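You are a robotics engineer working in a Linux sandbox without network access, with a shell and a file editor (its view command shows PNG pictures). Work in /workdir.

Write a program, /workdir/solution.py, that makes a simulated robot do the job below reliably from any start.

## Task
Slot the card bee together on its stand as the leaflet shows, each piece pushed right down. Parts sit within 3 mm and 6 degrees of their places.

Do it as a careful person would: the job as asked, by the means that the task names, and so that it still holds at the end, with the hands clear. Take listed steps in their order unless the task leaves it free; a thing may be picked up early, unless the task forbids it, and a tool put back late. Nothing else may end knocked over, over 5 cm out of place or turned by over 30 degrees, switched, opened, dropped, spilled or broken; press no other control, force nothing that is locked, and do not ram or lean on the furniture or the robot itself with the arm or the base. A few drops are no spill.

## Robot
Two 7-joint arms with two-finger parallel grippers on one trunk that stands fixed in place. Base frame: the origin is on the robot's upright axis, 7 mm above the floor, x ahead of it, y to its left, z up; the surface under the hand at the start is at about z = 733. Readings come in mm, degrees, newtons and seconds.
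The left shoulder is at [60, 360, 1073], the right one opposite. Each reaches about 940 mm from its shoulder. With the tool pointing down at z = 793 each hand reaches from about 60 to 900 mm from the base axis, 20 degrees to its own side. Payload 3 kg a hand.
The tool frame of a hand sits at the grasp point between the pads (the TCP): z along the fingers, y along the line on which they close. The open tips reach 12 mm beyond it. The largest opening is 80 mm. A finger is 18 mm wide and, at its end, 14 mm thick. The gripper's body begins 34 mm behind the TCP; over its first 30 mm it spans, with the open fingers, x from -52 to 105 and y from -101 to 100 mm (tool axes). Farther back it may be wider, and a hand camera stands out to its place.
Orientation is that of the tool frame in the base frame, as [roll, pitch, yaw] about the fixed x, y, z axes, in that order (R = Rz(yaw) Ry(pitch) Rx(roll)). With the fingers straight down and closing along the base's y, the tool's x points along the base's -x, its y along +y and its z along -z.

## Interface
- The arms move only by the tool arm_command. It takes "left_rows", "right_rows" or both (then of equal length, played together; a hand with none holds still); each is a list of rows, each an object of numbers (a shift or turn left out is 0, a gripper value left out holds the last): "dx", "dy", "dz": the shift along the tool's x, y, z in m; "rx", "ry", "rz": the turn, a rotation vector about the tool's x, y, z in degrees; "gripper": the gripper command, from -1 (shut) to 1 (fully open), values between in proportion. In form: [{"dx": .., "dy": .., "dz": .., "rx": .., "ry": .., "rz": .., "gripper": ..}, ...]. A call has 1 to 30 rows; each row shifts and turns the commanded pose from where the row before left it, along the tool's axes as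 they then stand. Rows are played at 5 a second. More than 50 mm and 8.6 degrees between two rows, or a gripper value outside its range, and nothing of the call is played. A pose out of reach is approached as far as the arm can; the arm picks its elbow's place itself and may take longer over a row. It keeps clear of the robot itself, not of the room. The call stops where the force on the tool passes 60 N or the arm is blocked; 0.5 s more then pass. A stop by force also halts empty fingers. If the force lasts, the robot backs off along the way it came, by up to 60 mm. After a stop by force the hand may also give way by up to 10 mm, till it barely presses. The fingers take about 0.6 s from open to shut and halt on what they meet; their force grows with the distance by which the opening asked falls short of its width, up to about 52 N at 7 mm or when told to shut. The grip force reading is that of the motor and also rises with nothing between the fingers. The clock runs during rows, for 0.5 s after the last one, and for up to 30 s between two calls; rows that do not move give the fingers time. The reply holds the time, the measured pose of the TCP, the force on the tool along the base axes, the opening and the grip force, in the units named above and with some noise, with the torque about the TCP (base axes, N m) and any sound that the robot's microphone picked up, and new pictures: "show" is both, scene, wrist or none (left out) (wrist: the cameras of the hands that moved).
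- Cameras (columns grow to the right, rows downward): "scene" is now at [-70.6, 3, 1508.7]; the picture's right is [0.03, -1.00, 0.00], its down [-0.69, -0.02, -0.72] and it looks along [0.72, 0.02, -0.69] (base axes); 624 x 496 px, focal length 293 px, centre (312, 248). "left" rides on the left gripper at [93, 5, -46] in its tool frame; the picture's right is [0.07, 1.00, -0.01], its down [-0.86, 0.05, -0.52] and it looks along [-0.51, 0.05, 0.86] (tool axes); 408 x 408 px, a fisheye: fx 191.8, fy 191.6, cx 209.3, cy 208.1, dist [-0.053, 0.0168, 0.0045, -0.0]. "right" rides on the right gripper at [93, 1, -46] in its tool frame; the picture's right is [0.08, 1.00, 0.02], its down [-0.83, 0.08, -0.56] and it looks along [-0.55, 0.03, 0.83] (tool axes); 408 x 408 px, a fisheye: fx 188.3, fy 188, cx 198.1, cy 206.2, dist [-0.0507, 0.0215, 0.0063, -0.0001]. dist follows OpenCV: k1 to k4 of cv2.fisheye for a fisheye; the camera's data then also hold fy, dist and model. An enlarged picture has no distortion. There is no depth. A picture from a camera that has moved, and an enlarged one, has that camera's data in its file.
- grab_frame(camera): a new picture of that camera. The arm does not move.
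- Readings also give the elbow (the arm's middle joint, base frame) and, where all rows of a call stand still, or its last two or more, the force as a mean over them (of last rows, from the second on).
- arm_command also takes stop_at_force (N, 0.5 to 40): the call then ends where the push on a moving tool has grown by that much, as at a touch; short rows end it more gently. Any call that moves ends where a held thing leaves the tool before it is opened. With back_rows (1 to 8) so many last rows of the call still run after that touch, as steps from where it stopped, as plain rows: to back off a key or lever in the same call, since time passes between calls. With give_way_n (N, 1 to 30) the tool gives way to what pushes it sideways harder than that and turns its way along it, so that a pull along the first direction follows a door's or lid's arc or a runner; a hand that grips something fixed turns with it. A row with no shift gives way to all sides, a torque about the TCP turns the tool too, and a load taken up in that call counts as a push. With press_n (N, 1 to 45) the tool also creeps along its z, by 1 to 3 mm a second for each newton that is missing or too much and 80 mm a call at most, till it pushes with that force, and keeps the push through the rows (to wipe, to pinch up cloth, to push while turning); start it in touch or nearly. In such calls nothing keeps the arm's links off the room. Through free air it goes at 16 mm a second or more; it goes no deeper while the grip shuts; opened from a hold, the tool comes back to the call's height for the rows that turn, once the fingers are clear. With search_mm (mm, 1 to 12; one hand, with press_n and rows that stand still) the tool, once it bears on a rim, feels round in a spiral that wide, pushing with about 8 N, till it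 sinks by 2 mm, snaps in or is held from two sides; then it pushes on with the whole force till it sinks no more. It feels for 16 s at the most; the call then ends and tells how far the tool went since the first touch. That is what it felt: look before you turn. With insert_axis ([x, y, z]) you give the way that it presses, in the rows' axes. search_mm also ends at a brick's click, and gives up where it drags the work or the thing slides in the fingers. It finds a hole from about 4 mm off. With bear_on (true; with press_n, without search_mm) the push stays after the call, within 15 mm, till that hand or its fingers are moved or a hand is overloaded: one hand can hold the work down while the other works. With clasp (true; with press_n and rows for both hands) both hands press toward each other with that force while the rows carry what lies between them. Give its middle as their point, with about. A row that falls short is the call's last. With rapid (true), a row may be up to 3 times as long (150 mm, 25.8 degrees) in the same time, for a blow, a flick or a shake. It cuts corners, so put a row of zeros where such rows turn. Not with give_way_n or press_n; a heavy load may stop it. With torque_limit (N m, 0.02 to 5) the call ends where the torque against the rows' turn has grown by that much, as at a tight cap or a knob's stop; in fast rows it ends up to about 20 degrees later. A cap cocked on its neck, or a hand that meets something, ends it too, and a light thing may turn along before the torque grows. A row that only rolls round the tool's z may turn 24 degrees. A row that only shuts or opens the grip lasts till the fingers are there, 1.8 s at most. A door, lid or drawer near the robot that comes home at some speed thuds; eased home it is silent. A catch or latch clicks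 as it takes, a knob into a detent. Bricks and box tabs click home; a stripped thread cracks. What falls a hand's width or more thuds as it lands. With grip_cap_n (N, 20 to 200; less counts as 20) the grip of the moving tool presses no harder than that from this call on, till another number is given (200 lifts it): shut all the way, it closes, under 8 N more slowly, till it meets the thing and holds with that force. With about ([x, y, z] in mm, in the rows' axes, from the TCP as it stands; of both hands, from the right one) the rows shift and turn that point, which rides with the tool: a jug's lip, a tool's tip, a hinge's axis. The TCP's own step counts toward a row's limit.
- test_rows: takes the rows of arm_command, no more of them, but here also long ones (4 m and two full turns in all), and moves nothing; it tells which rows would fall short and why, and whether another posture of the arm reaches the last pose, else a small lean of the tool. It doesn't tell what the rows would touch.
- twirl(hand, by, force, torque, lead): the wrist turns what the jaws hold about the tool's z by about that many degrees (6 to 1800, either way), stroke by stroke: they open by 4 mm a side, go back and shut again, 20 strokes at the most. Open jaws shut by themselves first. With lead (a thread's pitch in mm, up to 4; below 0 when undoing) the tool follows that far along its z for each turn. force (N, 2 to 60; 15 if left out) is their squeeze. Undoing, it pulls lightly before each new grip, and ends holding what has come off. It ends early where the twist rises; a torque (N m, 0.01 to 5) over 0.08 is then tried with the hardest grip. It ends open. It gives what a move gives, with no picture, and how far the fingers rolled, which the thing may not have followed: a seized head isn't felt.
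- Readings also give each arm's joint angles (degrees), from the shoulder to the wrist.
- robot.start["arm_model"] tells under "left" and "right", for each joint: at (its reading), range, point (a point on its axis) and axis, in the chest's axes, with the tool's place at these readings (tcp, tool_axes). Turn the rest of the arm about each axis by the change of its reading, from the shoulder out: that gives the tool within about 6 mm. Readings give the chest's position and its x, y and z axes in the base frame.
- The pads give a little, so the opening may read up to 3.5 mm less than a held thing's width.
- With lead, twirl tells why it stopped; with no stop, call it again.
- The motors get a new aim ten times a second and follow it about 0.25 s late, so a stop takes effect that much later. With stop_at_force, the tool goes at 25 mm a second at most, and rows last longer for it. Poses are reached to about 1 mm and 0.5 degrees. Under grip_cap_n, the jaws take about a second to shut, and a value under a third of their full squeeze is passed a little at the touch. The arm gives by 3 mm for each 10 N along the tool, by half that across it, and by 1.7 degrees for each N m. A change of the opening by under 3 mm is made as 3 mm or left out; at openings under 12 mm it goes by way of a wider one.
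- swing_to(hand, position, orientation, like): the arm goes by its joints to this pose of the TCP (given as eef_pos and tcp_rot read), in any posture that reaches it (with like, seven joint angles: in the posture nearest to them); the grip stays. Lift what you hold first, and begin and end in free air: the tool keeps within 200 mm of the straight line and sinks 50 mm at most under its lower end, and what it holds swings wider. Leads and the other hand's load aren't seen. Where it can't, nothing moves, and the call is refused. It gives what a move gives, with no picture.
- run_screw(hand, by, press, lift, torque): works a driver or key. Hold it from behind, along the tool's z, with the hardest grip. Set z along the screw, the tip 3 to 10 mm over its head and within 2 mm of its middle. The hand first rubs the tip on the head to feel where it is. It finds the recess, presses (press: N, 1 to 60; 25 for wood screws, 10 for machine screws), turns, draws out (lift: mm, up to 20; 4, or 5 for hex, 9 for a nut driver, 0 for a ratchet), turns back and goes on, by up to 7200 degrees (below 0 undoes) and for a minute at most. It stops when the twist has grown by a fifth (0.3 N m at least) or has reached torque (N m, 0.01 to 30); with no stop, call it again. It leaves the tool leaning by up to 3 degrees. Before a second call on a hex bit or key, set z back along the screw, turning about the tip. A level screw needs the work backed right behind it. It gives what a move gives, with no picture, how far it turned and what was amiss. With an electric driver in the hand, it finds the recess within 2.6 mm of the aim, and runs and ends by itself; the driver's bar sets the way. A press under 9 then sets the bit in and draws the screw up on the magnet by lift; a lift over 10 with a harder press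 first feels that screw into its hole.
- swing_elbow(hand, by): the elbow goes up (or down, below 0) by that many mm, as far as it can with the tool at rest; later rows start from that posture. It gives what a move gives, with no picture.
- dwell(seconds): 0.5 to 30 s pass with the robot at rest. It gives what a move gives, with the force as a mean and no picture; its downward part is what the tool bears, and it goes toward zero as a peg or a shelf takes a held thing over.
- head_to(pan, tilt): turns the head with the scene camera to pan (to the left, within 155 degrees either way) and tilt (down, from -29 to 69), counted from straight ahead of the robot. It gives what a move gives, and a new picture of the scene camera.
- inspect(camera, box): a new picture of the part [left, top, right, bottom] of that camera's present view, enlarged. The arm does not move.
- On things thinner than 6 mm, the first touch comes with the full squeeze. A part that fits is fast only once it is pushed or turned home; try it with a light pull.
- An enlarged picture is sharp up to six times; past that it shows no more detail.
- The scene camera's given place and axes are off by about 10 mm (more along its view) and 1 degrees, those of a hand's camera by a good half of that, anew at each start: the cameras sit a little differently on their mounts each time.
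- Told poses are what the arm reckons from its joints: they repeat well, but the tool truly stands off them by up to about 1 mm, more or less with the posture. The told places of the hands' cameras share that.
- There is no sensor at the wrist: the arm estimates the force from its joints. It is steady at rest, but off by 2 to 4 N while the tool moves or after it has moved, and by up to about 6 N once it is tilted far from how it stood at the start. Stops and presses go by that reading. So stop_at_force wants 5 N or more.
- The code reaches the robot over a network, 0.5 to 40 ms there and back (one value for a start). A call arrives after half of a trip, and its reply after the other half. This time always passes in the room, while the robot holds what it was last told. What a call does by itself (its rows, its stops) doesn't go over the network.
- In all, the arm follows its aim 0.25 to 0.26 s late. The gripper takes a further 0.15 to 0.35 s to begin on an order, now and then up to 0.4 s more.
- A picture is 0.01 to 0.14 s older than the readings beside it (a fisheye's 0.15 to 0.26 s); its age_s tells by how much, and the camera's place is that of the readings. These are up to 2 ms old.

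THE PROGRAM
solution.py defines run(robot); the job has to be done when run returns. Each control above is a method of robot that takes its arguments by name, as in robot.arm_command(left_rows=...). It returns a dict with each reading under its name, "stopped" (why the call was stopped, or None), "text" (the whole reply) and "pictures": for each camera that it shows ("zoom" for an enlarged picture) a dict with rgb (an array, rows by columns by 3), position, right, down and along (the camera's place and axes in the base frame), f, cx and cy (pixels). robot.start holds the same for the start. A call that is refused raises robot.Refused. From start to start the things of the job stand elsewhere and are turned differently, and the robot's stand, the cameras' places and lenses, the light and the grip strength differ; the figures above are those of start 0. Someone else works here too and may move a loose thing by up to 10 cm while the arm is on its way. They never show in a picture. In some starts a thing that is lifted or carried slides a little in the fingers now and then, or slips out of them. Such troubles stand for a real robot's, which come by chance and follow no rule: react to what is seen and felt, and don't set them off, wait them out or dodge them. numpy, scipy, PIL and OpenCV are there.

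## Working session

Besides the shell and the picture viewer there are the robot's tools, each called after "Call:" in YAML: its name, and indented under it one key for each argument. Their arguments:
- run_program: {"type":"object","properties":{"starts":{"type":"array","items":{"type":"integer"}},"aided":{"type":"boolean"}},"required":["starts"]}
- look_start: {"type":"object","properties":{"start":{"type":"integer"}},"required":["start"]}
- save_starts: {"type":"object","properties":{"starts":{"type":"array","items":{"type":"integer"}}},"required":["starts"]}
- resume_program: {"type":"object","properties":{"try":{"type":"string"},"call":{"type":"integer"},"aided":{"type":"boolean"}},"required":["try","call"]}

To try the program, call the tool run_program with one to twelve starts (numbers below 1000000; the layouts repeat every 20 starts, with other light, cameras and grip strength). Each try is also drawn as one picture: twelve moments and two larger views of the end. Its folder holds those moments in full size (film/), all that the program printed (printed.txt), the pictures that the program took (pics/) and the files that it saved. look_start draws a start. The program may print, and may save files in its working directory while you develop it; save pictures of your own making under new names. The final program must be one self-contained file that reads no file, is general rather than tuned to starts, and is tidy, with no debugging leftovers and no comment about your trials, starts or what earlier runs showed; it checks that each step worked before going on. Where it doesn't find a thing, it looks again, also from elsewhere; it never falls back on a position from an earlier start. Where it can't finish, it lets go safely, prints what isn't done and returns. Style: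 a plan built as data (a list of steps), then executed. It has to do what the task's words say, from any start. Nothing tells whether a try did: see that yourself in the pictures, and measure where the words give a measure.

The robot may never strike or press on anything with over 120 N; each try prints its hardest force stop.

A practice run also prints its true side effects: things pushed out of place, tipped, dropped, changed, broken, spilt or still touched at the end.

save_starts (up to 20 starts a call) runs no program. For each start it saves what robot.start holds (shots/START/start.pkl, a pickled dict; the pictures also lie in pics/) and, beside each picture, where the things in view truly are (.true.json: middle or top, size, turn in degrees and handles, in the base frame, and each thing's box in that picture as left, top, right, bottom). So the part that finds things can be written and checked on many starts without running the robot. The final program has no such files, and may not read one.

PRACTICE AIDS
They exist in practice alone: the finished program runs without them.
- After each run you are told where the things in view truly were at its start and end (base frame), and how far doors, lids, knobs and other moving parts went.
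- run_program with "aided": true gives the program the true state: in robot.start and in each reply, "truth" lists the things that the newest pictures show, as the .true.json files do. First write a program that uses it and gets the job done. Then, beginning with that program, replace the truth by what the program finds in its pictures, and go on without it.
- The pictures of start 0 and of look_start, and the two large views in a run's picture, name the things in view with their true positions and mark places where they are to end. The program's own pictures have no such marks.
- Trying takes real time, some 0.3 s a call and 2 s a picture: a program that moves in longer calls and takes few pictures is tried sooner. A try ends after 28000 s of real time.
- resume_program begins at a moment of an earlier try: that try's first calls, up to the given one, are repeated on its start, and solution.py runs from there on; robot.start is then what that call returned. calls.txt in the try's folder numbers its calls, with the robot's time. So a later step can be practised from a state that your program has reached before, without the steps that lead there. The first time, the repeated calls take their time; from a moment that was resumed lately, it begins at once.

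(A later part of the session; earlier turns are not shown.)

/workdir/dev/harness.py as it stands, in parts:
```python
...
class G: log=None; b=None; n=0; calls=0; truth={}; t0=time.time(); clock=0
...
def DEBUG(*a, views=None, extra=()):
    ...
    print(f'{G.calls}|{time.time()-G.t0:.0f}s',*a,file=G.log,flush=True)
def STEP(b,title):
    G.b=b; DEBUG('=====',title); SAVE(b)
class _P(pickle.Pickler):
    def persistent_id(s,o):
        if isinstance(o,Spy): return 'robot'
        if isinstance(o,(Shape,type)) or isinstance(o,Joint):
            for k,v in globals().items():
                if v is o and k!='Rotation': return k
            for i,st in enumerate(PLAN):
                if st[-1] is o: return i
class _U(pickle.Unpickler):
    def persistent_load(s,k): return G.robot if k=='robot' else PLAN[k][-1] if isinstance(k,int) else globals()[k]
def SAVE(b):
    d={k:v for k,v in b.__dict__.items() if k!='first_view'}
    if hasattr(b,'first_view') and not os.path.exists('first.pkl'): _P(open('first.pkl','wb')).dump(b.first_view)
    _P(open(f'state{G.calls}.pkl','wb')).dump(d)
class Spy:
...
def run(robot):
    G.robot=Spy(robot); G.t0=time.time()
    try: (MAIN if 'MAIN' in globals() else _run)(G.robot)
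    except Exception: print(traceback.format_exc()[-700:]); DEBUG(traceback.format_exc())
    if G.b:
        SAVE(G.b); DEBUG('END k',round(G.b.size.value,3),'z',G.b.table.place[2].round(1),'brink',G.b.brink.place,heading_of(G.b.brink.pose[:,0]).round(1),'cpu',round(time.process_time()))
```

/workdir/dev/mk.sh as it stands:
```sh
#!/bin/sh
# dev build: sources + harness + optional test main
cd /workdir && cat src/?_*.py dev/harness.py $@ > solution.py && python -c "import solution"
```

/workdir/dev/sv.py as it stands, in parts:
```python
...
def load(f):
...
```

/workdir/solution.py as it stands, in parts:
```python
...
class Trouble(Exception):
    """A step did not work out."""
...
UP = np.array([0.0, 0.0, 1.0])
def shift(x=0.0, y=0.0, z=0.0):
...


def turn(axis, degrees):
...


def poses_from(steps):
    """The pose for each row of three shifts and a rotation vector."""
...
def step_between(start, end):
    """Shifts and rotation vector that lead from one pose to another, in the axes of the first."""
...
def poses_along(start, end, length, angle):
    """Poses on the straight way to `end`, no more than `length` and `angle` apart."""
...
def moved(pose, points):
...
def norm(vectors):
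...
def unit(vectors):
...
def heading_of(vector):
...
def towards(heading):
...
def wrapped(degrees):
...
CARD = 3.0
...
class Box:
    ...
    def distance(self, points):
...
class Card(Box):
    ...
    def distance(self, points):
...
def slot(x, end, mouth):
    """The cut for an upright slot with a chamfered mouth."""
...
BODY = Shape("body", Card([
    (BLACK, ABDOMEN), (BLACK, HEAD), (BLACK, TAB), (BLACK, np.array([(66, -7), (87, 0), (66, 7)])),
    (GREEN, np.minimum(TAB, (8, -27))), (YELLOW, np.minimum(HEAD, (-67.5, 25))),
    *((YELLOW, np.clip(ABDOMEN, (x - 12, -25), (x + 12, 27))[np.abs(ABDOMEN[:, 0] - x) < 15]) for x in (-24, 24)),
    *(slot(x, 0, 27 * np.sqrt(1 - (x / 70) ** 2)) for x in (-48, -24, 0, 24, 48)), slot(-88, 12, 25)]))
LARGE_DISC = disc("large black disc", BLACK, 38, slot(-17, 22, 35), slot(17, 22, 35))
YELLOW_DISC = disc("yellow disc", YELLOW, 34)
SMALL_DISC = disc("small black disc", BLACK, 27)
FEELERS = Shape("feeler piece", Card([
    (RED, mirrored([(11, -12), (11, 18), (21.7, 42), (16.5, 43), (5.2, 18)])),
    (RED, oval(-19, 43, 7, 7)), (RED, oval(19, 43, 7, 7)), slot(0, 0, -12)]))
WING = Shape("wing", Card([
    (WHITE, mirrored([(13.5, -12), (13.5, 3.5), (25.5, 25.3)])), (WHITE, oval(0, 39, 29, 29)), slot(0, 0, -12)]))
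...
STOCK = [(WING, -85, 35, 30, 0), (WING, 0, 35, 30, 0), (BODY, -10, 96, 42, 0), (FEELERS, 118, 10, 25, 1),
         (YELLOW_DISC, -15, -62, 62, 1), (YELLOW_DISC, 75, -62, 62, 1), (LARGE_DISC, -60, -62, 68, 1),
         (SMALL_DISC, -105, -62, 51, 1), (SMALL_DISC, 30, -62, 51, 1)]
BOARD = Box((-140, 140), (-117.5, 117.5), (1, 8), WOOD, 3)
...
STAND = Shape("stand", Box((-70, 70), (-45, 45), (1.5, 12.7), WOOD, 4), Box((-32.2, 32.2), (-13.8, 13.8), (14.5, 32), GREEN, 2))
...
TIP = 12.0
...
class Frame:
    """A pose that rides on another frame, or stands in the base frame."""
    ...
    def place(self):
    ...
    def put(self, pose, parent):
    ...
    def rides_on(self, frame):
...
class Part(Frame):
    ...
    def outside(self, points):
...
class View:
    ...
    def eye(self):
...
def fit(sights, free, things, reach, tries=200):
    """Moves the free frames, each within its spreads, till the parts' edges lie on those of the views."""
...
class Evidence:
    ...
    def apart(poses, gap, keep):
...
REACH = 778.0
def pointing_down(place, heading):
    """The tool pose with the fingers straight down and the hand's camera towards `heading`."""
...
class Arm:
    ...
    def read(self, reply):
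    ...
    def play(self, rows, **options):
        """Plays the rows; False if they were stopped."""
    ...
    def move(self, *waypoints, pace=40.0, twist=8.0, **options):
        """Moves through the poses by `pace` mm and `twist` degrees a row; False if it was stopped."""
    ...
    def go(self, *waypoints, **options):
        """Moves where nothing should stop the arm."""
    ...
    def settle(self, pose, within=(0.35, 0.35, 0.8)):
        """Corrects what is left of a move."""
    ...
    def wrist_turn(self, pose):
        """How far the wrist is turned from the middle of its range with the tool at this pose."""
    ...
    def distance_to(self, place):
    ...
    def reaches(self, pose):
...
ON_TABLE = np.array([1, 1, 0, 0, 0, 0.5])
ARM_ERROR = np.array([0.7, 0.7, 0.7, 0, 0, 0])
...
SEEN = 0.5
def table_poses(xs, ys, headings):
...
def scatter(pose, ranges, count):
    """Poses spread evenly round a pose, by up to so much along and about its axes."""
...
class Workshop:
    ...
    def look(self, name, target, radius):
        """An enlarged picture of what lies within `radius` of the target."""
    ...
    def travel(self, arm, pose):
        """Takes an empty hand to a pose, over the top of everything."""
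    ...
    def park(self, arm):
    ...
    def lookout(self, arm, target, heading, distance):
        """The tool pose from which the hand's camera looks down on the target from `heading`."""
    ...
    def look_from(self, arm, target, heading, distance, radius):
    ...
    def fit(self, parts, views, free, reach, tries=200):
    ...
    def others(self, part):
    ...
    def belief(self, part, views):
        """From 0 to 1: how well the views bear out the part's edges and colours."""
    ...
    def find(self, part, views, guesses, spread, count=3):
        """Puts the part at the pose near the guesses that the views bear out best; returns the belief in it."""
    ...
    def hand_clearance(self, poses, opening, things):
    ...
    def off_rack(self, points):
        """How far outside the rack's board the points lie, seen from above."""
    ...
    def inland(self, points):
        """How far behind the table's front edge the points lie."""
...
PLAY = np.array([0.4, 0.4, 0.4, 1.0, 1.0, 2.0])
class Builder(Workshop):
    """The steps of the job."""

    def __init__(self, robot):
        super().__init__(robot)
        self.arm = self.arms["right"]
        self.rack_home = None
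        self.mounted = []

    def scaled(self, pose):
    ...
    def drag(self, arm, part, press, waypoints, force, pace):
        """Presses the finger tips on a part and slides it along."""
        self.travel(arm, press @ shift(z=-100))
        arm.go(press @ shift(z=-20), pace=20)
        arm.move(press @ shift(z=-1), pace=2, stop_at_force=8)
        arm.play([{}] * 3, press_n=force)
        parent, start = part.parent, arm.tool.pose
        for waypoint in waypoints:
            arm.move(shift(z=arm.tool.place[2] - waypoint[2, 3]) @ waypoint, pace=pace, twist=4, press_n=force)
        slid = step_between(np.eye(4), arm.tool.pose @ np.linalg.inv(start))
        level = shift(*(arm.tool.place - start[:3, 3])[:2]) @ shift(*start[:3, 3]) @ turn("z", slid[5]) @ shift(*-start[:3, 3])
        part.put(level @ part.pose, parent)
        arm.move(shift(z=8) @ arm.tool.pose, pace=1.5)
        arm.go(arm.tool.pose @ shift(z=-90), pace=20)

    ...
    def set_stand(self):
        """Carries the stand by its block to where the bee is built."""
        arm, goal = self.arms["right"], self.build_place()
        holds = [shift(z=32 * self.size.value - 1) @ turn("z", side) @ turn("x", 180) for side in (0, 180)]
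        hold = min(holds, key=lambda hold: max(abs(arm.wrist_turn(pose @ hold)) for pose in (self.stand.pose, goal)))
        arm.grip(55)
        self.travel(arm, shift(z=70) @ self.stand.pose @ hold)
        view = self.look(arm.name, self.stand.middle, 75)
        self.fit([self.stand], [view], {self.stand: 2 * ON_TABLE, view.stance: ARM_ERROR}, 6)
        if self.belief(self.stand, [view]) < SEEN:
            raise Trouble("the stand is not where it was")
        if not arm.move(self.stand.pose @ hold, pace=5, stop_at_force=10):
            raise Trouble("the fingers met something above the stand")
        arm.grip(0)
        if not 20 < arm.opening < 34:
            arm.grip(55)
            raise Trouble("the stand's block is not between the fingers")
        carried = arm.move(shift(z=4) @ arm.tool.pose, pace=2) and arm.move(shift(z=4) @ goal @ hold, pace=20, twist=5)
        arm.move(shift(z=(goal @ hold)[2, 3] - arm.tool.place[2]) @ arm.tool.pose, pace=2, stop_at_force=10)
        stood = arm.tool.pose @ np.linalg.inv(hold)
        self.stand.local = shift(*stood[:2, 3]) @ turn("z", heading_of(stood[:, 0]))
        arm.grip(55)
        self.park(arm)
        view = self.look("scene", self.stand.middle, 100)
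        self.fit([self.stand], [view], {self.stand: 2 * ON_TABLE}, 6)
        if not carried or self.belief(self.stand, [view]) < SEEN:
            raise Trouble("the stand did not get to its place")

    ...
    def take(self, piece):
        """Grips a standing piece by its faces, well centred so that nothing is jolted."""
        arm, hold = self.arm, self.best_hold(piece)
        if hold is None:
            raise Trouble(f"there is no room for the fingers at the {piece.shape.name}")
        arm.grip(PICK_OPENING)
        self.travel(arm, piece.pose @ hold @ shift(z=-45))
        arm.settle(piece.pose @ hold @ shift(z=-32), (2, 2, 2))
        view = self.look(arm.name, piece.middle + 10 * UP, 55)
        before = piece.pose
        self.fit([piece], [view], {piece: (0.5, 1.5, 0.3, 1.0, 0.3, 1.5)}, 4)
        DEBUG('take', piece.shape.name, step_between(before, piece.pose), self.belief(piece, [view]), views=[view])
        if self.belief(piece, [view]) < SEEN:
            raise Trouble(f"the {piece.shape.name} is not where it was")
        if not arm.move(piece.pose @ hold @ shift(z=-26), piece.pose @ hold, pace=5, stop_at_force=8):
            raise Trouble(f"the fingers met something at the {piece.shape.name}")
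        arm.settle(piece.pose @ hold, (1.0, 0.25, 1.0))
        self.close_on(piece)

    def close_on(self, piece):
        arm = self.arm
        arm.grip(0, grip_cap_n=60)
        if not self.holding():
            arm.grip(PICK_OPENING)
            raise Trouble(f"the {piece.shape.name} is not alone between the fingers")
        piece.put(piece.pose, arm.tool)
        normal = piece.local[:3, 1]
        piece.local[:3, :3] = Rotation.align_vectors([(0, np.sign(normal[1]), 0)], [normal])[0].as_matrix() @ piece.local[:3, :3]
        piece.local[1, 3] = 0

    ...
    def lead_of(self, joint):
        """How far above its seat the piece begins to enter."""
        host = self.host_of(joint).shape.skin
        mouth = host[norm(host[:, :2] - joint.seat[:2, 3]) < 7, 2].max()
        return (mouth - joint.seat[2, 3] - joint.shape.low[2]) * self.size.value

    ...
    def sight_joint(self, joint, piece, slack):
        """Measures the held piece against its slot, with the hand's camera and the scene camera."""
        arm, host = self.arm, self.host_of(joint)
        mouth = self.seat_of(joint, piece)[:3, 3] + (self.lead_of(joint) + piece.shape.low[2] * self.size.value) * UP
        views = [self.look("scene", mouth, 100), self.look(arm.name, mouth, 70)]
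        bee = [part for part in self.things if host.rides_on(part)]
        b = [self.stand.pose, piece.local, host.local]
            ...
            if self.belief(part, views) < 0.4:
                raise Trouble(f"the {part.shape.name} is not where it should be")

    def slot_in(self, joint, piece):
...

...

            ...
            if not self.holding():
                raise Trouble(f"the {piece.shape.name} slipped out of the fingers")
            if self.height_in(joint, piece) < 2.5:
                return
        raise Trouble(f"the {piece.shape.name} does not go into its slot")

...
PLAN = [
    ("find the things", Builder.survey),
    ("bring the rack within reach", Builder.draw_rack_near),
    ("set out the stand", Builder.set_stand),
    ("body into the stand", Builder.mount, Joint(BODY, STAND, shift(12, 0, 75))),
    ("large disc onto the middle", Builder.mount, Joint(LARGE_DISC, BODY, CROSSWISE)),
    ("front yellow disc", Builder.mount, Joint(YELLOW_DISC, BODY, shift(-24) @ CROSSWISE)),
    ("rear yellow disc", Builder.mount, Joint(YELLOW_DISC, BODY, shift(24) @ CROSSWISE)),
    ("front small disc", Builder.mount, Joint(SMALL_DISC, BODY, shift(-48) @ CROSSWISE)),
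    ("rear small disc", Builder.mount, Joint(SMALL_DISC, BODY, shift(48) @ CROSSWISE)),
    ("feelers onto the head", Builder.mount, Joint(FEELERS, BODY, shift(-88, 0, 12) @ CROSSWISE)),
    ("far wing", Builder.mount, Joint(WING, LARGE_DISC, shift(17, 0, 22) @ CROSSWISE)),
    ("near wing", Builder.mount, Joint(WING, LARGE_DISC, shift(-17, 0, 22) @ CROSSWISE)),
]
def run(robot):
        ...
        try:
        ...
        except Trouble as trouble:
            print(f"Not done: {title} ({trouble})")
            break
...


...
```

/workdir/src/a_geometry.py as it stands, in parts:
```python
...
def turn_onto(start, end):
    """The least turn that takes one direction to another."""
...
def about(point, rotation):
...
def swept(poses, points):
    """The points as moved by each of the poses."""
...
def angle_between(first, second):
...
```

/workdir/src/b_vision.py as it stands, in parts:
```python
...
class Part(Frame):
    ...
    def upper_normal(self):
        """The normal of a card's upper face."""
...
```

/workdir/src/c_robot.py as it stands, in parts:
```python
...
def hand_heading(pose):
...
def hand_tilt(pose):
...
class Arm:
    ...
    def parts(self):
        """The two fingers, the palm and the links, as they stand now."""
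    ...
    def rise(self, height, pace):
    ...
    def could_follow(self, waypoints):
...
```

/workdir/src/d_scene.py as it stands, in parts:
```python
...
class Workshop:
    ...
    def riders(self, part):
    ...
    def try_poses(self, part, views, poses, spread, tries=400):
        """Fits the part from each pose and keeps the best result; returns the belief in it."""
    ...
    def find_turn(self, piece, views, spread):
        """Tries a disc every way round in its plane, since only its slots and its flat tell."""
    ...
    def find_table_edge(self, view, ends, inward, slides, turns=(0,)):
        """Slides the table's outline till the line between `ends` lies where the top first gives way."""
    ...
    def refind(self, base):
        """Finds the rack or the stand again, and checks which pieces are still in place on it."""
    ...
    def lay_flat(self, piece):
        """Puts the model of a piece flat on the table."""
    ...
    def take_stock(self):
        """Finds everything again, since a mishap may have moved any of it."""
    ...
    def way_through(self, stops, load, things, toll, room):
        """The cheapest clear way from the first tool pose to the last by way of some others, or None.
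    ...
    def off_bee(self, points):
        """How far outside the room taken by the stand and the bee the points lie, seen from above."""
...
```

```bash
cd /workdir && cat > src/e_handling.py <<'E'


# ---------------------------------------------------------------------------- handling the pieces

# Where the finger tips go on each kind of piece: to hold it, beside its middle line and above the end
# of its slot; to slide it when it lies, on a spot of its face and so far apart.
Grip = namedtuple("Grip", "beside above spot spread")
GRIPS = {BODY: Grip((-12,), 10, (-18, 0, -12), 36), LARGE_DISC: Grip((0,), 28.5, (0, 0, -6), 24),
         YELLOW_DISC: Grip((-15, 15), 18, (0, 0, -7), 20), SMALL_DISC: Grip((-14, 14), 13, (0, 0, -7), 14),
         FEELERS: Grip((-17, 17), 31, (0, 0, 9), 0), WING: Grip((0,), 50, (0, 0, 26), 14)}
PICK_OPENING, RELEASE_OPENING, WIDE_OPENING = 12.0, 7.5, 24.0
SKEW = 20.0


class Handler(Workshop):
    """Gets a piece into the fingers, however it stands or lies, and carries it."""

    def holding(self):
        return 0.8 < self.arm.opening < 4.4

    # -- a piece that stands

    def holds_on(self, piece, leans=(0, -25, 25, -50, 50)):
        """The ways to hold a piece for slotting it in, as tool poses in its frame."""
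        grip = GRIPS[piece.shape]
        return [shift(*np.multiply((x, 0, grip.above), self.size.value)) @ turn("y", lean) @ pointing_down(TIP * UP, flip)
                for x in grip.beside for lean in leans for flip in (0, 180)]

    def merit_of(self, piece, pose, opening):
        """How well the hand gets to this pose at the piece; minus infinity if it does not."""
        if hand_tilt(pose) > 55 or not self.arm.reaches(pose):
            return -np.inf
        room = self.hand_clearance([pose @ shift(z=-back) for back in (0, 12, 30, 60)], opening, self.others(piece)).min()
        if room < 0:
            return -np.inf
        return (min(room, 3) - hand_tilt(pose) / 6 - abs(self.arm.wrist_turn(pose)) / 200
                - self.arm.distance_to(pose[:3, 3]) / 100)

    def best_hold(self, piece, seats):
        """The hold that suits both where the piece stands and one of the seats, or None."""
        if piece.upper_normal[2] > 0.5:
            return None
        options = []
        for hold in self.holds_on(piece):
            merit = self.merit_of(piece, piece.pose @ hold, PICK_OPENING - 2)
            if merit > -np.inf:
                options.append((merit + max(self.merit_of(piece, seat @ hold, RELEASE_OPENING) for seat in seats), hold))
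        merit, hold = max(options, key=lambda option: option[0], default=(-np.inf, None))
        return hold if merit > -np.inf else None

    def look_aslant(self, piece, pose):
        """A view of the piece's face from beside and above a tool pose at it."""
        sides = [shift(z=100) @ pose @ shift(y=side) for side in (-90, 90)]
        aside = min(sides, key=lambda side: self.arm.distance_to(side[:3, 3]) - 5 * side[2, 3])
        if norm((self.arm.tool.pose - pose)[:2, 3]) < 30:
            self.arm.go(shift(z=100) @ pose, aside)
        else:
            self.travel(self.arm, aside)
        return self.look(self.arm, piece.middle, 110)

    def take(self, piece, hold, opening=PICK_OPENING):
        """Grips a standing piece by its faces, well centred so that nothing is jolted."""
        arm, name = self.arm, piece.shape.name
        arm.grip(opening)
        views = [self.look_aslant(piece, piece.pose @ hold)]
        before = piece.pose  # DEBUG
        base = next(base for base in (self.rack, self.stand, piece) if piece.rides_on(base))
        self.fit(self.riders(base), views, {base: 2.5 * ON_TABLE}, 8, 400)
        self.fit([piece], views, {piece: (1, 1, 0.5, 2, 1, 2)}, 5, 400)
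        if self.belief(piece, views) < 0.6:
            DEBUG('take0', name, step_between(before, piece.pose), self.belief(piece, views), views=views)
            raise Trouble(f"the {name} is not where it was")
        arm.go(piece.pose @ hold @ shift(z=-70), piece.pose @ hold @ shift(z=-34), pace=25)
        arm.settle(piece.pose @ hold @ shift(z=-32), (1, 0.6, 3))
        views.append(self.look(arm, piece.middle + 10 * UP, 55))
        middle = piece.pose  # DEBUG
        self.fit([piece], views, {piece: (0.5, 1, 0.5, 1, 0.5, 1.5), views[0].stance: ARM_ERROR}, 4, 600)
        DEBUG('take', name, step_between(before, middle), step_between(middle, piece.pose), views[0].stance.place, [round(self.belief(piece, [v]), 2) for v in views], round(hand_tilt(piece.pose @ hold)), views=views)
        if self.belief(piece, views[1:]) < SEEN:
            raise Trouble(f"the {name} is not where it was")
        if not arm.move(piece.pose @ hold @ shift(z=-26), piece.pose @ hold, pace=5, stop_at_force=8):
            raise Trouble(f"the fingers met something at the {name}")
        arm.settle(piece.pose @ hold, (1.0, 0.25, 1.0))
        self.close_on(piece)

    def close_on(self, piece):
        arm, opening = self.arm, self.arm.opening
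        arm.grip(0, grip_cap_n=60)
        if not self.holding():
            DEBUG('grip', arm.opening)
            arm.grip(opening)
            raise Trouble(f"the {piece.shape.name} is not alone between the fingers")
        piece.put(piece.pose, arm.tool)
        normal = piece.local[:3, 1]
        piece.local = turn_onto(normal, (0, np.sign(normal[1]), 0)) @ piece.local
        piece.local[1, 3] = 0

    def carry(self, piece, end):
        """Takes the held piece to the tool pose `end`: clear of everything, low and over bare table where it can."""
        arm = self.arm
        arm.rise(22, pace=6)
        start = arm.tool.pose
        places = [start[:3, 3]]
        for heading in hand_heading(start) + np.arange(0, 360, 45):
            line = start[:3, 3] + np.outer(np.arange(10, 400, 10), towards(heading))
            places.append(line[np.argmax(np.minimum(self.off_rack(line), self.off_bee(line)) > 45)])
        places += [self.rack.outside((BOARD.high + 50) * (x, y, 0)) for x in (-1, 1) for y in (-1, 1)]
        beside = [self.stand.outside(towards(heading) * (195, 125, 0)) for heading in range(0, 360, 45)]
        lifts = [shift(*place[:2] - start[:2, 3], lift) @ start for place in places for lift in (0, 25, 50, 85)]
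        turned = [shift(*place[:2] - end[:2, 3], height - end[2, 3]) @ end for place in places[1:] + beside
                  for height in (start[2, 3], start[2, 3] + 85, end[2, 3])]

        def toll(spots):
            return (1 + (spots[..., 2] - self.table.place[2]) / 50 + 9 * (self.inland(spots) < 90)
                    + 8 * (np.minimum(self.off_rack(spots), self.off_bee(spots)) < 25))

        way = self.way_through(lifts + turned + [end], moved(np.linalg.inv(start), piece.skin[::2]),
                               self.others(piece) + [self.slab] + self.helper.parts[:3], toll,
                               lambda distance: np.minimum(1.5 + distance / 20, 7))
        DEBUG('route', way and [(pose[:3, 3] - self.table.place).round().tolist() for pose in way])
        if way is None:
            high = self.table.place[2] + 260
            way = [start, *(shift(z=high - pose[2, 3]) @ pose for pose in (start, end)), end]
        arm.go(*way[1:], pace=22, twist=6)

    # -- a piece that lies

    def drag(self, arm, part, press, waypoints, opening, force, pace):
        """Presses the finger tips on a part and slides it along."""
        arm.grip(opening)
        self.travel(arm, press @ shift(z=-100))
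        arm.go(press @ shift(z=-20), pace=20)
        arm.move(press @ shift(z=-1), pace=3, stop_at_force=8)
        arm.play([{}] * 3, press_n=10)
        start = arm.tool.pose
        for waypoint in waypoints:
            if not arm.move(shift(z=arm.tool.place[2] - waypoint[2, 3]) @ waypoint, pace=pace, twist=pace / 3,
                            press_n=force):
                break
        DEBUG('drag', part.shape.name, step_between(press, start), step_between(waypoints[-1], arm.tool.pose), arm.force)
        swing = about(start[:3, 3], turn("z", hand_heading(arm.tool.pose) - hand_heading(start)))
        part.put(shift(*(arm.tool.pose - start)[:2, 3]) @ swing @ part.pose, self.table)
        arm.rise(9, pace=1.5)
        arm.go(arm.tool.pose @ shift(z=-90), pace=20)

    def slide_to_corner(self, piece):
        """Slides a lying piece to the free corner of the table."""
        arm, things = self.arm, self.others(piece)
        faces = piece.shape.faces
        spots = piece.outside(faces.points[faces.normals @ piece.pose[2, :3] > 0])
        spots = spots[np.argsort(norm(spots - piece.middle))][:90:9]
        goal = self.slab.outside((140, -140, CARD + TIP))
        lanes = [self.slab.outside((x, y, CARD + TIP)) for x in (70, 130, 200) for y in range(-1250, -200, 170)]
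        for spot, heading in itertools.product(spots, (180, 150, 210, 120, 240, 90, 60, 30, 0)):
            press = pointing_down(spot + (TIP + 12 * norm(piece.upper_normal[:2])) * UP, heading)
            if not arm.reaches(press) or self.hand_clearance([press], 0, things)[0] < 1:
                continue
            stops = [shift(*length * towards(way)) @ press for way in range(0, 360, 30) for length in (80, 170)]
            stops += [pointing_down(place, turned) for place in lanes for turned in (120, 180, 225)]
            way = self.way_through([press, *stops, pointing_down(goal, 180)], moved(np.linalg.inv(press), piece.skin[::2]),
                                   things, lambda spots: 1 + 2 * (self.inland(spots) < 90) + 50 * (self.inland(spots) < 45),
                                   lambda distance: np.clip(distance / 20 - 9, -2.5, 6))
            if way:
                DEBUG('slide', heading, [(pose[:3, 3] - self.table.place).round().tolist() for pose in way])
                self.drag(arm, piece, press, way[1:], 0, force=10, pace=12)
                self.lay_flat(piece)
                return True
        return False

    def sight_lying(self, piece):
        """Measures a piece that lies on the table under the hand."""
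        view = self.look(self.arm, piece.middle, norm(piece.shape.high - piece.shape.low) / 2 + 45)
        before = piece.pose  # DEBUG
        if self.try_poses(piece, [view], [piece.pose], 4 * IN_PLANE) < 0.85:
            self.find(piece, [view], scatter(piece.pose, (40, 0, 40, 0, 180, 0), 10000), 4 * IN_PLANE)
            self.find_turn(piece, [view], 2 * IN_PLANE)
        DEBUG('lying', step_between(before, piece.pose), self.belief(piece, [view]), views=[view], extra=[self.slab])
        if self.belief(piece, [view]) < 0.6:
            raise Trouble(f"the {piece.shape.name} did not slide along")
        return view

    def brink_grip(self, piece):
        """The level tool pose for taking a piece at the front or the left edge, and that edge."""
        margin = max(piece.shape.high[0], -piece.shape.low[0]) + 35
        options = []
        for inward, along, heading in (((1, 0, 0), (0, -1, 0), -SKEW), ((0, -1, 0), (1, 0, 0), SKEW - 90)):
            spot = np.multiply(along, margin) + CARD / 2 * UP
            pose = self.slab.pose @ pointing_down(spot, heading - 90) @ turn("x", 90) @ shift(z=-TIP - 6.5)
            edge = (np.multiply(along, margin - 25), np.multiply(along, margin + 110)), inward
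            options.append((abs(self.arm.distance_to(pose[:3, 3]) - 400), pose, edge))
        for _, pose, edge in sorted(options, key=lambda option: option[0]):
            if self.arm.could_follow([one @ shift(z=-45) for one in self.raising(pose, 70)[::-1]] + [pose]):
                return np.linalg.inv(self.slab.pose) @ pose, edge
        raise Trouble("the table's edge is out of reach")

    @staticmethod
    def raising(pose, length):
        """Tool poses that raise a lying piece like a lid, about a line `length` ahead of the level hand."""
        ahead, hinge = pose[:3, 2], moved(pose, (0, 0, length))
        axis = unit(np.cross(UP, ahead))
        return [shift(*(60 * ahead + 10 * UP) * angle / 90) @ about(hinge, poses_from([0, 0, 0, *angle * axis])) @ pose
                for angle in range(0, 91, 18)]

    def take_at_brink(self, piece):
        """Slides a lying piece till its top juts over the table's edge, and takes it there by its faces."""
        arm, grip = self.arm, GRIPS[piece.shape]
        self.sight_lying(piece)
        level, (ends, inward) = self.brink_grip(piece)
        view = self.look_from(arm, self.slab.outside(np.mean(ends, axis=0)), 180 if inward[1] else 90, 280, 150)
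        before = self.slab.pose  # DEBUG
        self.find_table_edge(view, ends, inward, np.arange(-40, 40, 1.0), np.arange(-2, 2.1, 0.5))
        self.fit([self.slab], [view], {self.slab: 2 * ON_TABLE}, 5)
        DEBUG('edge', inward, step_between(before, self.slab.pose), views=[view], extra=[self.slab])
        holds = [hold for hold in self.holds_on(piece, [0]) if (piece.pose @ hold)[2, 1] * level[2, 1] > 0]
        hold = max(holds, key=lambda hold: self.inland(moved(self.slab.pose @ level @ np.linalg.inv(hold), piece.shape.middle)))
        for _ in range(6):
            goal = self.slab.pose @ level
            miss = step_between(goal, piece.pose @ hold)
            DEBUG('miss', miss)
            if (np.abs(miss) < (4, 2, 2.5, 3, 6, 3)).all():
                break
            aim = (goal @ shift(z=45) if abs(miss[4]) > 15 or norm(miss[:3]) > 70 else goal) @ np.linalg.inv(hold)
            spot, heading = np.multiply(grip.spot, self.size.value), heading_of(piece.pose[:, 2])
            swing = wrapped(heading_of(aim[:, 2]) - heading)
            slides = [[pointing_down(moved(pose, spot) + (TIP + CARD / 2) * UP, heading + flip + turned)
                       for pose, turned in ((piece.pose, 0), (aim, share * swing))] for share in (1, 0.5) for flip in (0, 180)]
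            press, end = next(slide for slide in slides + slides[-1:] if all(abs(arm.wrist_turn(one)) < 140 for one in slide) or slide is slides[-1])
            self.drag(arm, piece, press, [end], grip.spread, force=10, pace=12 if norm(miss[:3]) > 70 else 5)
            self.fit([self.slab], [self.sight_lying(piece)], {self.slab: ON_TABLE}, 3)
        else:
            raise Trouble(f"the {piece.shape.name} could not be slid to the edge")
        pose = shift(z=1) @ piece.pose @ hold
        arc = self.raising(pose, hold[2, 3] - piece.shape.low[2] * self.size.value)
        arm.grip(WIDE_OPENING)
        self.travel(arm, arc[-1] @ shift(z=-45))
        arm.go(*(one @ shift(z=-45) for one in arc[::-1]), twist=6)
        arm.settle(pose @ shift(z=-40), (1, 1, 2))
        arm.move(pose, pace=5, stop_at_force=10)
        self.close_on(piece)
        arm.go(*(shift(z=4) @ one for one in arc), pace=12, twist=6)

    # -- a piece that leans or is lodged

    def pinches_on(self, piece):
        """Ways to pinch whatever part of a piece is uppermost, as tool poses."""
        normal, skin = piece.upper_normal, piece.skin
        level = unit(np.cross(normal, UP))
        plane = np.eye(4)
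        plane[:3] = np.c_[level, normal, np.cross(level, normal), piece.middle]
        slant = 90 - angle_between(normal, UP)
        for lean, across in itertools.product((0, -25, 25), (0, -10, 10, -20, 20, -40, 40)):
            lane = plane @ turn("y", lean) @ shift(x=across)
            points = moved(np.linalg.inv(lane), skin)
            top = points[np.abs(points[:, 0]) < 3, 2].max(initial=-999)
            if (piece.distance(moved(lane, [(x, 0, top - 7) for x in (-3, 0, 3)])) < 0).sum() >= 2:
                for mismatch, flip in itertools.product({min(slant, limit) for limit in (0, 15, 30)}, (0, 180)):
                    yield lane @ shift(z=top - 6) @ turn("x", -mismatch) @ pointing_down((TIP - 7) * UP, flip)

    def fish_out(self, piece):
        """Pinches a piece that cannot be used as it stands, and lays it on the bare table."""
        options = [(self.merit_of(piece, pose, 18) - norm((pose[:3, 3] - piece.middle)[:2]) / 30, pose)
                   for pose in self.pinches_on(piece)]
        merit, pose = max(options, key=lambda option: option[0], default=(-np.inf, None))
        if merit == -np.inf:
            return False
        self.take(piece, np.linalg.inv(piece.pose) @ pose, 18)
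        self.lay_down(piece)
        return True

    def lay_down(self, piece):
        """Lays the held piece on the free corner of the table, tipping it away from the edges."""
        arm = self.arm
        pose = self.slab.pose @ pointing_down((160, -160, 0), 225) @ turn("x", -25)
        lowest = moved(pose @ piece.local, piece.shape.skin * self.size.value)[:, 2].min()
        pose = shift(z=max(self.table.place[2] - lowest + 2, 25)) @ pose
        self.carry(piece, shift(z=20) @ pose)
        arm.move(pose, pace=4, stop_at_force=8)
        arm.grip(70)
        self.lose(piece)
        arm.rise(60, pace=15)

    def fetch(self, piece, seats):
        """Gets the piece into the fingers so that it can be put into one of the seats."""
        for _ in range(3):
            if piece not in self.things:
                raise Trouble(f"the {piece.shape.name} was not found")
            hold = self.best_hold(piece, seats)
            if hold is not None:
                return self.take(piece, hold)
            self.park(self.helper)
            if piece.upper_normal[2] > 0.8 and self.slide_to_corner(piece):
                return self.take_at_brink(piece)
            if not self.fish_out(piece):
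                break
            self.take_stock()
        raise Trouble(f"there is no room for the fingers at the {piece.shape.name}")
E
cat > src/f_job.py <<'E'


# ---------------------------------------------------------------------------- building the bee

# A place in the bee: the kind of piece, the kind it is slotted onto, and where and how turned it sits there.
Joint = namedtuple("Joint", "shape host x z heading")
BEE_HEADING = -65.0
BEE_OUTLINE = np.array([(-103, 0, 0), (99, 0, 0), *itertools.product((-75, 0, 70), (-45, 45), [0])])


class Builder(Handler):
    """The steps of the job."""

    def __init__(self, robot):
        super().__init__(robot)
        self.rack_drawn = np.zeros(3)
        self.site = None
        self.vantage = Frame()
        self.mounted = {}

    # -- setting out the work

    def best_layout(self):
        """How far to slide the rack, and a site for the stand, so that all is in reach and has room."""
        outline = BEE_OUTLINE * self.size.value
        sites = self.table.pose @ table_poses(range(320, 760, 10), range(-400, 200, 10), [BEE_HEADING])
        outlines = swept(sites, outline)
        usable = ((self.arm.distance_to(outlines[:, 2:]).max(axis=1) < REACH)
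                  & (self.off_rack(outlines + self.rack_drawn).min(axis=1) > 15))
        sites, outlines = sites[usable], outlines[usable]
        holders = self.rack.outside([(x, y + 10, 0) for _, x, y, *_ in STOCK])
        options = []
        for slide in itertools.product(range(0, -200, -20), range(0, 440, 20), [0]):
            if self.arm.distance_to(holders + slide).max() < REACH:
                gaps = self.off_rack(outlines - slide).min(axis=1)
                costs = (np.maximum(0, 260 - self.inland(sites[:, :3, 3])) + np.maximum(0, 130 - gaps) + 999 * (gaps < 85)
                         + 999 * (sites[:, 1, 3] > self.rack.place[1] + slide[1] - 250)
                         + (80 + 0.15 * norm(slide)) * any(slide)
                         + 3 * max(0, self.arm.distance_to(holders + slide).max() - REACH + 15))
                options.append((costs.min(), slide, np.argmin(costs)))
        cost, slide, index = min(options, default=(999, 0, 0))
        if cost >= 999:
            raise Trouble("there is no room to build")
        return np.array(slide), sites[index]

    def slide_rack(self, slide, pace):
        """Slides the rack by the free strip along its front."""
        def presses():
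            for x, lean in itertools.product((52, 7, -38), (10, 15, 20)):
                tips = self.rack.outside((x, -107, 8))
                yield pointing_down(tips, heading_of(-self.rack.pose[:, 1])) @ turn("y", -lean) @ shift(z=-TIP)

        stock, home = self.riders(self.rack)[1:], self.rack.place
        press = max(presses(), key=lambda pose: (self.arm.reaches(pose) and self.arm.reaches(shift(*slide) @ pose),
                                                 min(self.hand_clearance([pose], 76, stock)[0],
                                                     *self.hand_clearance([shift(*slide) @ pose], 76, self.others(self.rack)))))
        DEBUG('slide rack', slide, hand_tilt(press), self.hand_clearance([press], 76, stock))
        self.drag(self.arm, self.rack, press, [shift(*slide) @ press], 76, force=14, pace=pace)
        self.rack_drawn += self.rack.place - home
        self.park(self.arm)
        home = self.rack.place
        self.refind(self.rack)
        self.rack_drawn += self.rack.place - home

    def make_room(self):
        """Slides the rack if its pieces are out of reach or leave no good site for the stand."""
        self.park(self.helper)
        for _ in range(3):
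            slide, self.site = self.best_layout()
            if not slide.any():
                return
            self.slide_rack(slide, pace=2)
        raise Trouble("the rack does not slide")

    def return_rack(self):
        for _ in range(3):
            if norm(self.rack_drawn) < 25:
                return
            self.park(self.helper)
            self.slide_rack(-self.rack_drawn * (1 - 10 / norm(self.rack_drawn)), pace=8)
        raise Trouble("the rack does not slide")

    def set_stand(self):
        """Carries the stand by its block to the site."""
        arm, site = self.helper, self.site
        if self.stand.pose[:3, 0] @ site[:3, 0] < 0:
            self.stand.local = self.stand.local @ turn("z", 180)
        holds = [pointing_down((0, 0, 32 * self.size.value - 1), side) for side in (0, 180)]
        hold = min(holds, key=lambda hold: max(abs(arm.wrist_turn(pose @ hold)) for pose in (self.stand.pose, site)))
        self.park(self.arm)
        arm.grip(55)
        self.travel(arm, shift(z=70) @ self.stand.pose @ hold)
        view = self.look(arm, self.stand.middle, 75)
        self.fit([self.stand], [view], {self.stand: 2 * ON_TABLE, view.stance: ARM_ERROR}, 6)
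        if self.belief(self.stand, [view]) < SEEN:
            raise Trouble("the stand is not where it was")
        if not arm.move(self.stand.pose @ hold, pace=5, stop_at_force=10):
            raise Trouble("the fingers met something above the stand")
        arm.grip(0)
        if not 20 < arm.opening < 34:
            raise Trouble("the stand's block is not between the fingers")
        halfway = poses_along(self.stand.pose, site, norm(site[:3, 3] - self.stand.place) / 2 + 1, 360)[0]
        detour = max(0, 100 - self.off_rack(np.linspace(self.stand.place, site[:3, 3], 9)[2:]).min()) * self.rack.pose[:3, 0]
        carried = (arm.move(shift(z=4) @ arm.tool.pose, pace=2)
                   and arm.move(*(shift(z=4) @ pose @ hold for pose in (shift(*2 * detour) @ halfway, site)), pace=20, twist=5))
        arm.move(shift(z=(site @ hold)[2, 3] - arm.tool.place[2]) @ arm.tool.pose, pace=2, stop_at_force=10)
        stood = arm.tool.pose @ np.linalg.inv(hold)
        self.stand.local = shift(*stood[:2, 3]) @ turn("z", heading_of(stood[:, 0]))
        arm.grip(80)
        if not carried:
            raise Trouble("the stand did not get to its site")
        self.post_helper()

    def post_helper(self):
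        """Puts the right hand where its camera sees the faces of all the bee's pieces."""
        aim = self.stand.place + 75 * UP
        post = self.lookout(self.helper, aim, heading_of(self.stand.pose[:, 0]) - 45, 420, 0.55)
        if np.abs(step_between(self.helper.tool.pose, post)).max() > 40:
            self.helper.grip(80)
            self.travel(self.helper, post)
            self.helper.play([{}])
            self.vantage = Frame()
            view = self.watch(self.stand.place + 45 * UP)
            self.fit(self.riders(self.stand), [view], {self.vantage: 3 * ARM_ERROR, self.stand: ON_TABLE}, 10, 600)
            DEBUG('post', self.vantage.place, self.belief(self.stand, [view]), views=[view])
            if self.belief(self.stand, [view]) < SEEN:
                raise Trouble("the stand is not where it was")

    def watch(self, target):
        view = self.look(self.helper, target, 95)
        view.stance = self.vantage
        return view

    # -- slotting a piece in

    def host_of(self, joint):
        return next(part for part in (self.stand, *self.mounted.values()) if part.shape is joint.host)

    def seats_of(self, joint):
        """Where the joint's piece belongs; all but the body are the same either way round."""
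        seat = self.host_of(joint).pose @ shift(*np.multiply((joint.x, 0, joint.z), self.size.value))
        return [seat @ turn("z", joint.heading + flip) for flip in ((0,) if joint.shape is BODY else (0, 180))]

    def seat_of(self, joint, piece):
        return max(self.seats_of(joint), key=lambda seat: seat[:3, 0] @ piece.pose[:3, 0])

    def misfit(self, joint, piece):
        return step_between(self.seat_of(joint, piece), piece.pose)

    def lead_of(self, joint):
        """How far above its seat the piece begins to enter."""
        skin = joint.host.skin
        mouth = skin[norm(skin[:, :2] - (joint.x, 0)) < 7, 2].max()
        return (mouth - joint.z - joint.shape.low[2]) * self.size.value

    def is_in_slot(self, joint, piece):
        miss = self.misfit(joint, piece)
        return piece in self.things and norm(miss[:2]) < 10 and abs(miss[2]) < self.lead_of(joint) - 5 and norm(miss[3:]) < 25

    def is_seated(self, joint):
        miss = self.misfit(joint, self.mounted[joint])
        return norm(miss[:2]) < 2 and miss[2] < 1.3 and norm(miss[3:]) < 3.5

    def sight_joint(self, joint, piece):
        """Measures the held piece against its slot, with the cameras of both hands."""
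        host = self.host_of(joint)
        mouth = self.seat_of(joint, piece)[:3, 3] + (self.lead_of(joint) + piece.shape.low[2] * self.size.value) * UP
        views = [self.watch(mouth), self.look(self.arm, mouth, 75)]
        bee = [part for part in self.things if host.rides_on(part)]
        b = [self.stand.pose, piece.local, host.local, self.vantage.place]  # DEBUG
        self.fit(self.riders(self.stand), views, {self.stand: 2 * ON_TABLE, self.vantage: ARM_ERROR}, 7, 400)
        if self.try_poses(piece, views[:1], [piece.pose], 4 * IN_PLANE) < SURE:
            self.find(piece, views[:1], scatter(piece.pose, 20 * IN_PLANE, 5000), 3 * IN_PLANE)
        self.fit(bee + [piece], views, {**{part: PLAY for part in bee}, self.stand: (1, 1, 0.3, 0, 0, 0.5),
                                        piece: (1, 0.2, 1, 0.4, 1, 0.4), self.vantage: ARM_ERROR}, 2.5, 100)
        DEBUG('sight', step_between(b[0], self.stand.pose), step_between(b[1], piece.local), step_between(b[2], host.local), self.vantage.place - b[3], [round(self.belief(p, [v]), 2) for p in (host, piece) for v in views], views=views)
        for part in (host, piece):
            if self.belief(part, views) < 0.6:
                raise Trouble(f"the {part.shape.name} is not where it should be")

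    def above_seat(self, joint, piece, height):
        return self.seat_of(joint, piece) @ shift(z=height) @ np.linalg.inv(piece.local)

    def bring(self, joint, piece):
        """Carries the held piece to above its slot, clear of what is built so far."""
        top = max(thing.skin[:, 2].max() for thing in self.riders(self.stand))
        seats = self.seats_of(joint)
        tools = [seat @ np.linalg.inv(piece.local) for seat in seats]
        tool = max(tools, key=lambda tool: (self.arm.reaches(tool), self.merit_of(piece, tool, CARD) > -np.inf, -tool[0, 0]))
        self.carry(piece, shift(z=top + 22 - seats[0][2, 3] - piece.shape.low[2] * self.size.value) @ tool)

    def slot_in(self, joint, piece):
        """Lowers the held piece into its slot."""
        arm, lead = self.arm, self.lead_of(joint)
        self.sight_joint(joint, piece)
        arm.go(self.above_seat(joint, piece, self.misfit(joint, piece)[2]), pace=8, twist=4)
        for _ in range(4):
            arm.move(self.above_seat(joint, piece, lead + 4), pace=5, stop_at_force=8)
            self.check_grip(piece)
            self.sight_joint(joint, piece)
            arm.settle(self.above_seat(joint, piece, lead + 2))
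            if arm.move(self.above_seat(joint, piece, lead - 10), pace=2, stop_at_force=7):
                return
            self.check_grip(piece)
        raise Trouble(f"the {piece.shape.name} does not go into its slot")

    def check_grip(self, piece):
        if not self.holding():
            raise Trouble(f"the {piece.shape.name} slipped out of the fingers")

    def push_home(self, joint, piece):
        """Pushes the held piece right down in its slot and lets go of it."""
        arm = self.arm
        arm.move(self.above_seat(joint, piece, 2.5), pace=4, twist=2, stop_at_force=9)
        if self.misfit(joint, piece)[2] < 5:
            arm.settle(self.above_seat(joint, piece, 1.5), (0.4, 0.3, 1.0))
        free = arm.move(self.above_seat(joint, piece, -1.2), pace=1.5, stop_at_force=8)
        DEBUG('home', free, self.misfit(joint, piece), arm.force, arm.opening)
        self.check_grip(piece)
        piece.put(piece.pose, self.host_of(joint))
        self.mounted[joint] = piece
        arm.grip(RELEASE_OPENING)
        arm.go(arm.tool.pose @ shift(z=-26), pace=4)

    def sight_bee(self, views, pieces):
        bee = self.riders(self.stand)
        stances = {view.stance: ARM_ERROR for view in views[:-1]}
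        self.fit(bee, views, {self.stand: 1.5 * ON_TABLE, **stances}, 5, 200)
        for piece in pieces:
            self.fit([piece], views, {piece: (1, 1, 2, 2, 2, 4)}, 6, 400)
        self.fit(bee, views, {**{part: PLAY for part in bee}, self.stand: (1, 1, 0.3, 0, 0, 0.5), **stances}, 2, 1)

    def true_up(self, joint):
        """Looks whether the piece sits right down and square, and sets it right if not."""
        piece = self.mounted[joint]
        for _ in range(4):
            pose = min((piece.pose @ hold for hold in self.holds_on(piece, [0])),
                       key=lambda pose: (not self.arm.reaches(pose), pose[0, 0]))
            own = self.look_aslant(piece, pose)
            views = [self.watch(piece.middle), own]
            self.sight_bee(views, [piece])
            DEBUG('seated', self.misfit(joint, piece), [round(self.belief(p, views), 2) for p in self.riders(self.stand)], views=views)
            if self.belief(piece, views) < 0.6:
                self.lose(piece)
                raise Trouble(f"the {piece.shape.name} is not in its place")
            if self.is_seated(joint):
                return
            hold = self.best_hold(piece, [self.seat_of(joint, piece)])
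            if hold is None:
                break
            self.take(piece, hold)
            self.push_home(joint, piece)
        raise Trouble(f"the {piece.shape.name} does not sit true")

    def piece_for(self, joint):
        """The piece to use: the one in hand, one that has fallen on or by the bee, else the handiest."""
        spare = [piece for piece in self.pieces if piece.shape is joint.shape and piece not in self.mounted.values()]
        return max(spare, key=lambda piece: (
            piece is self.held, piece in self.things, self.is_in_slot(joint, piece), self.off_bee(piece.middle) == 0,
            self.best_hold(piece, self.seats_of(joint)) is not None))

    def mount(self, joint):
        piece = self.mounted.get(joint) or self.piece_for(joint)
        self.post_helper()
        if piece is not self.held and self.is_in_slot(joint, piece):
            piece.put(piece.pose, self.host_of(joint))
            self.mounted[joint] = piece
        else:
            if piece is not self.held:
                self.fetch(piece, self.seats_of(joint))
                self.post_helper()
            self.bring(joint, piece)
            self.slot_in(joint, piece)
            self.push_home(joint, piece)
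        self.true_up(joint)

    def inspect_bee(self):
        """Looks the whole bee over from three sides and sets right what has shifted."""
        self.post_helper()
        for _ in range(3):
            aim = self.mounted[PLAN[3].joint].middle + 15 * UP
            views = [self.look_from(self.arm, aim, heading, 260, 125) for heading in (95, 165)]
            views.insert(0, self.watch(aim))
            self.sight_bee(views, [piece for piece in self.mounted.values() if self.riders(piece) == [piece]])
            for joint, piece in self.mounted.items():
                DEBUG('  bee', piece.shape.name, self.misfit(joint, piece), round(self.belief(piece, views), 2))
            DEBUG('inspected', views=views)
            if min(self.belief(piece, views) for piece in self.mounted.values()) < 0.55:
                raise Trouble("a piece of the bee is not in its place")
            crooked = [joint for joint in self.mounted if not self.is_seated(joint)]
            if not crooked:
                return
            for joint in crooked:
                self.true_up(joint)
        raise Trouble("the bee does not sit true")

    # -- after a mishap

    def lose(self, piece):
        for rider in self.riders(piece):
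            super().lose(rider)
        self.mounted = {joint: piece for joint, piece in self.mounted.items() if piece in self.things}

    def back_off(self):
        """Frees both hands from the work; a piece that is still held stays in the fingers."""
        self.arm.play([{}])
        if self.held and not self.holding():
            self.lose(self.held)
        for arm in self.arms:
            if arm is self.helper:
                arm.grip(80)
            if arm.tool.place[2] < self.table.place[2] + 200:
                way = -arm.tool.pose[:3, 2] + (UP if self.held else 0)
                arm.move(shift(*45 * unit(way)) @ arm.tool.pose, pace=6)

    def recover(self):
        self.back_off()
        self.take_stock()

    def clear_hands(self):
        self.back_off()
        if self.held:
            self.lay_down(self.held)
        for arm in self.arms:
            self.park(arm)


Step = namedtuple("Step", "title action joint", defaults=[None])
PLAN = [
    Step("find the things", Builder.survey),
    Step("bring the rack within reach", Builder.make_room),
    Step("set out the stand", Builder.set_stand),
    Step("body into the stand", Builder.mount, Joint(BODY, STAND, 12, 75, 0)),
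    Step("large disc onto the middle", Builder.mount, Joint(LARGE_DISC, BODY, 0, 0, 90)),
    Step("front yellow disc", Builder.mount, Joint(YELLOW_DISC, BODY, -24, 0, 90)),
    Step("rear yellow disc", Builder.mount, Joint(YELLOW_DISC, BODY, 24, 0, 90)),
    Step("front small disc", Builder.mount, Joint(SMALL_DISC, BODY, -48, 0, 90)),
    Step("rear small disc", Builder.mount, Joint(SMALL_DISC, BODY, 48, 0, 90)),
    Step("feelers onto the head", Builder.mount, Joint(FEELERS, BODY, -88, 12, 90)),
    Step("check what the wings will cover", Builder.inspect_bee),
    Step("far wing", Builder.mount, Joint(WING, LARGE_DISC, 17, 22, 90)),
    Step("near wing", Builder.mount, Joint(WING, LARGE_DISC, -17, 22, 90)),
    Step("slide the rack back", Builder.return_rack),
    Step("check the whole bee", Builder.inspect_bee),
    Step("hands clear", Builder.clear_hands),
]
TRIES = 6


def run(robot):
    execute(Builder(robot), set())


def execute(builder, done):
    robot, failures, troubled = builder.robot, Counter(), False

    def open_steps():
        return [step for step in PLAN if step not in done or (step.joint and step.joint not in builder.mounted)]

    while open_steps() and max(failures.values(), default=0) < TRIES:
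        step = open_steps()[0]
        try:
            STEP(builder, step.title, done, troubled)
            if troubled and done:
                builder.recover()
            else:
                step.action(builder, *filter(None, [step.joint]))
                done.add(step)
            troubled = False
        except (Trouble, robot.Refused) as trouble:
            print(f"{step.title}: {trouble}")
            DEBUG('TROUBLE', trouble)
            failures[step] += 1
            troubled = True
    if open_steps():
        print("Not done:", "; ".join(step.title for step in open_steps()[:-1]))
        try:
            builder.clear_hands()
        except (Trouble, robot.Refused) as trouble:
            print("The hands could not be cleared:", trouble)
E
python - <<'E'
s=open('/workdir/dev/harness.py').read()
s=s.replace("""def STEP(b,title):
    G.b=b; DEBUG('=====',title); SAVE(b)""","""def STEP(b,title,done,troubled):
    G.b=b; DEBUG('=====',title,'(recover)'*troubled); b.done_=[PLAN.index(x) for x in done]; SAVE(b)
def LOAD(robot,path):
    b=Builder.__new__(Builder); b.__dict__.update(_U(open(path,'rb')).load()); G.b=b
    for a in b.arms: a.play([{}])
    return b,{PLAN[i] for i in b.done_}""")
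s=s.replace("""        if isinstance(o,(Shape,type)) or isinstance(o,Joint):""","""        if isinstance(o,(Shape,type)):""").replace("""            for i,st in enumerate(PLAN):
                if st[-1] is o: return i
""","")
s=s.replace("""    if hasattr(b,'first_view') and not os.path.exists('first.pkl'): _P(open('first.pkl','wb')).dump(b.first_view)
""","")
s=s.replace("'brink',G.b.brink.place,heading_of(G.b.brink.pose[:,0]).round(1)","'slab',G.b.slab.place,heading_of(G.b.slab.pose[:,0]).round(1)")
open('/workdir/dev/harness.py','w').write(s)
E
dev/mk.sh; python - <<'E'
import sys; sys.path.insert(0,'/workdir')
from solution import *
# sanity of frames
p=pointing_down((0,0,0),-20-90)@turn('x',90); print('level z',p[:3,2],'x',heading_of(p[:3,0]), hand_heading(p))
r=Handler.raising(p,70); print(r[-1][:3,2], r[-1][:3,3], hand_heading(r[-1]))
q=pointing_down((0,0,0),180)@turn('y',-15); print('rack press z',q[:3,2])
q=pointing_down((0,0,0),225)@turn('x',-25); print('lay z',q[:3,2])
E
```

```text
level z [ 0.9 -0.3 -0. ] x -109.99999999999999 -109.99999999999999
[-0.  0. -1.] [122.2 -44.5  80. ] -110.0
rack press z [ 0.3  0.  -1. ]
lay z [-0.3  0.3 -0.9]
```

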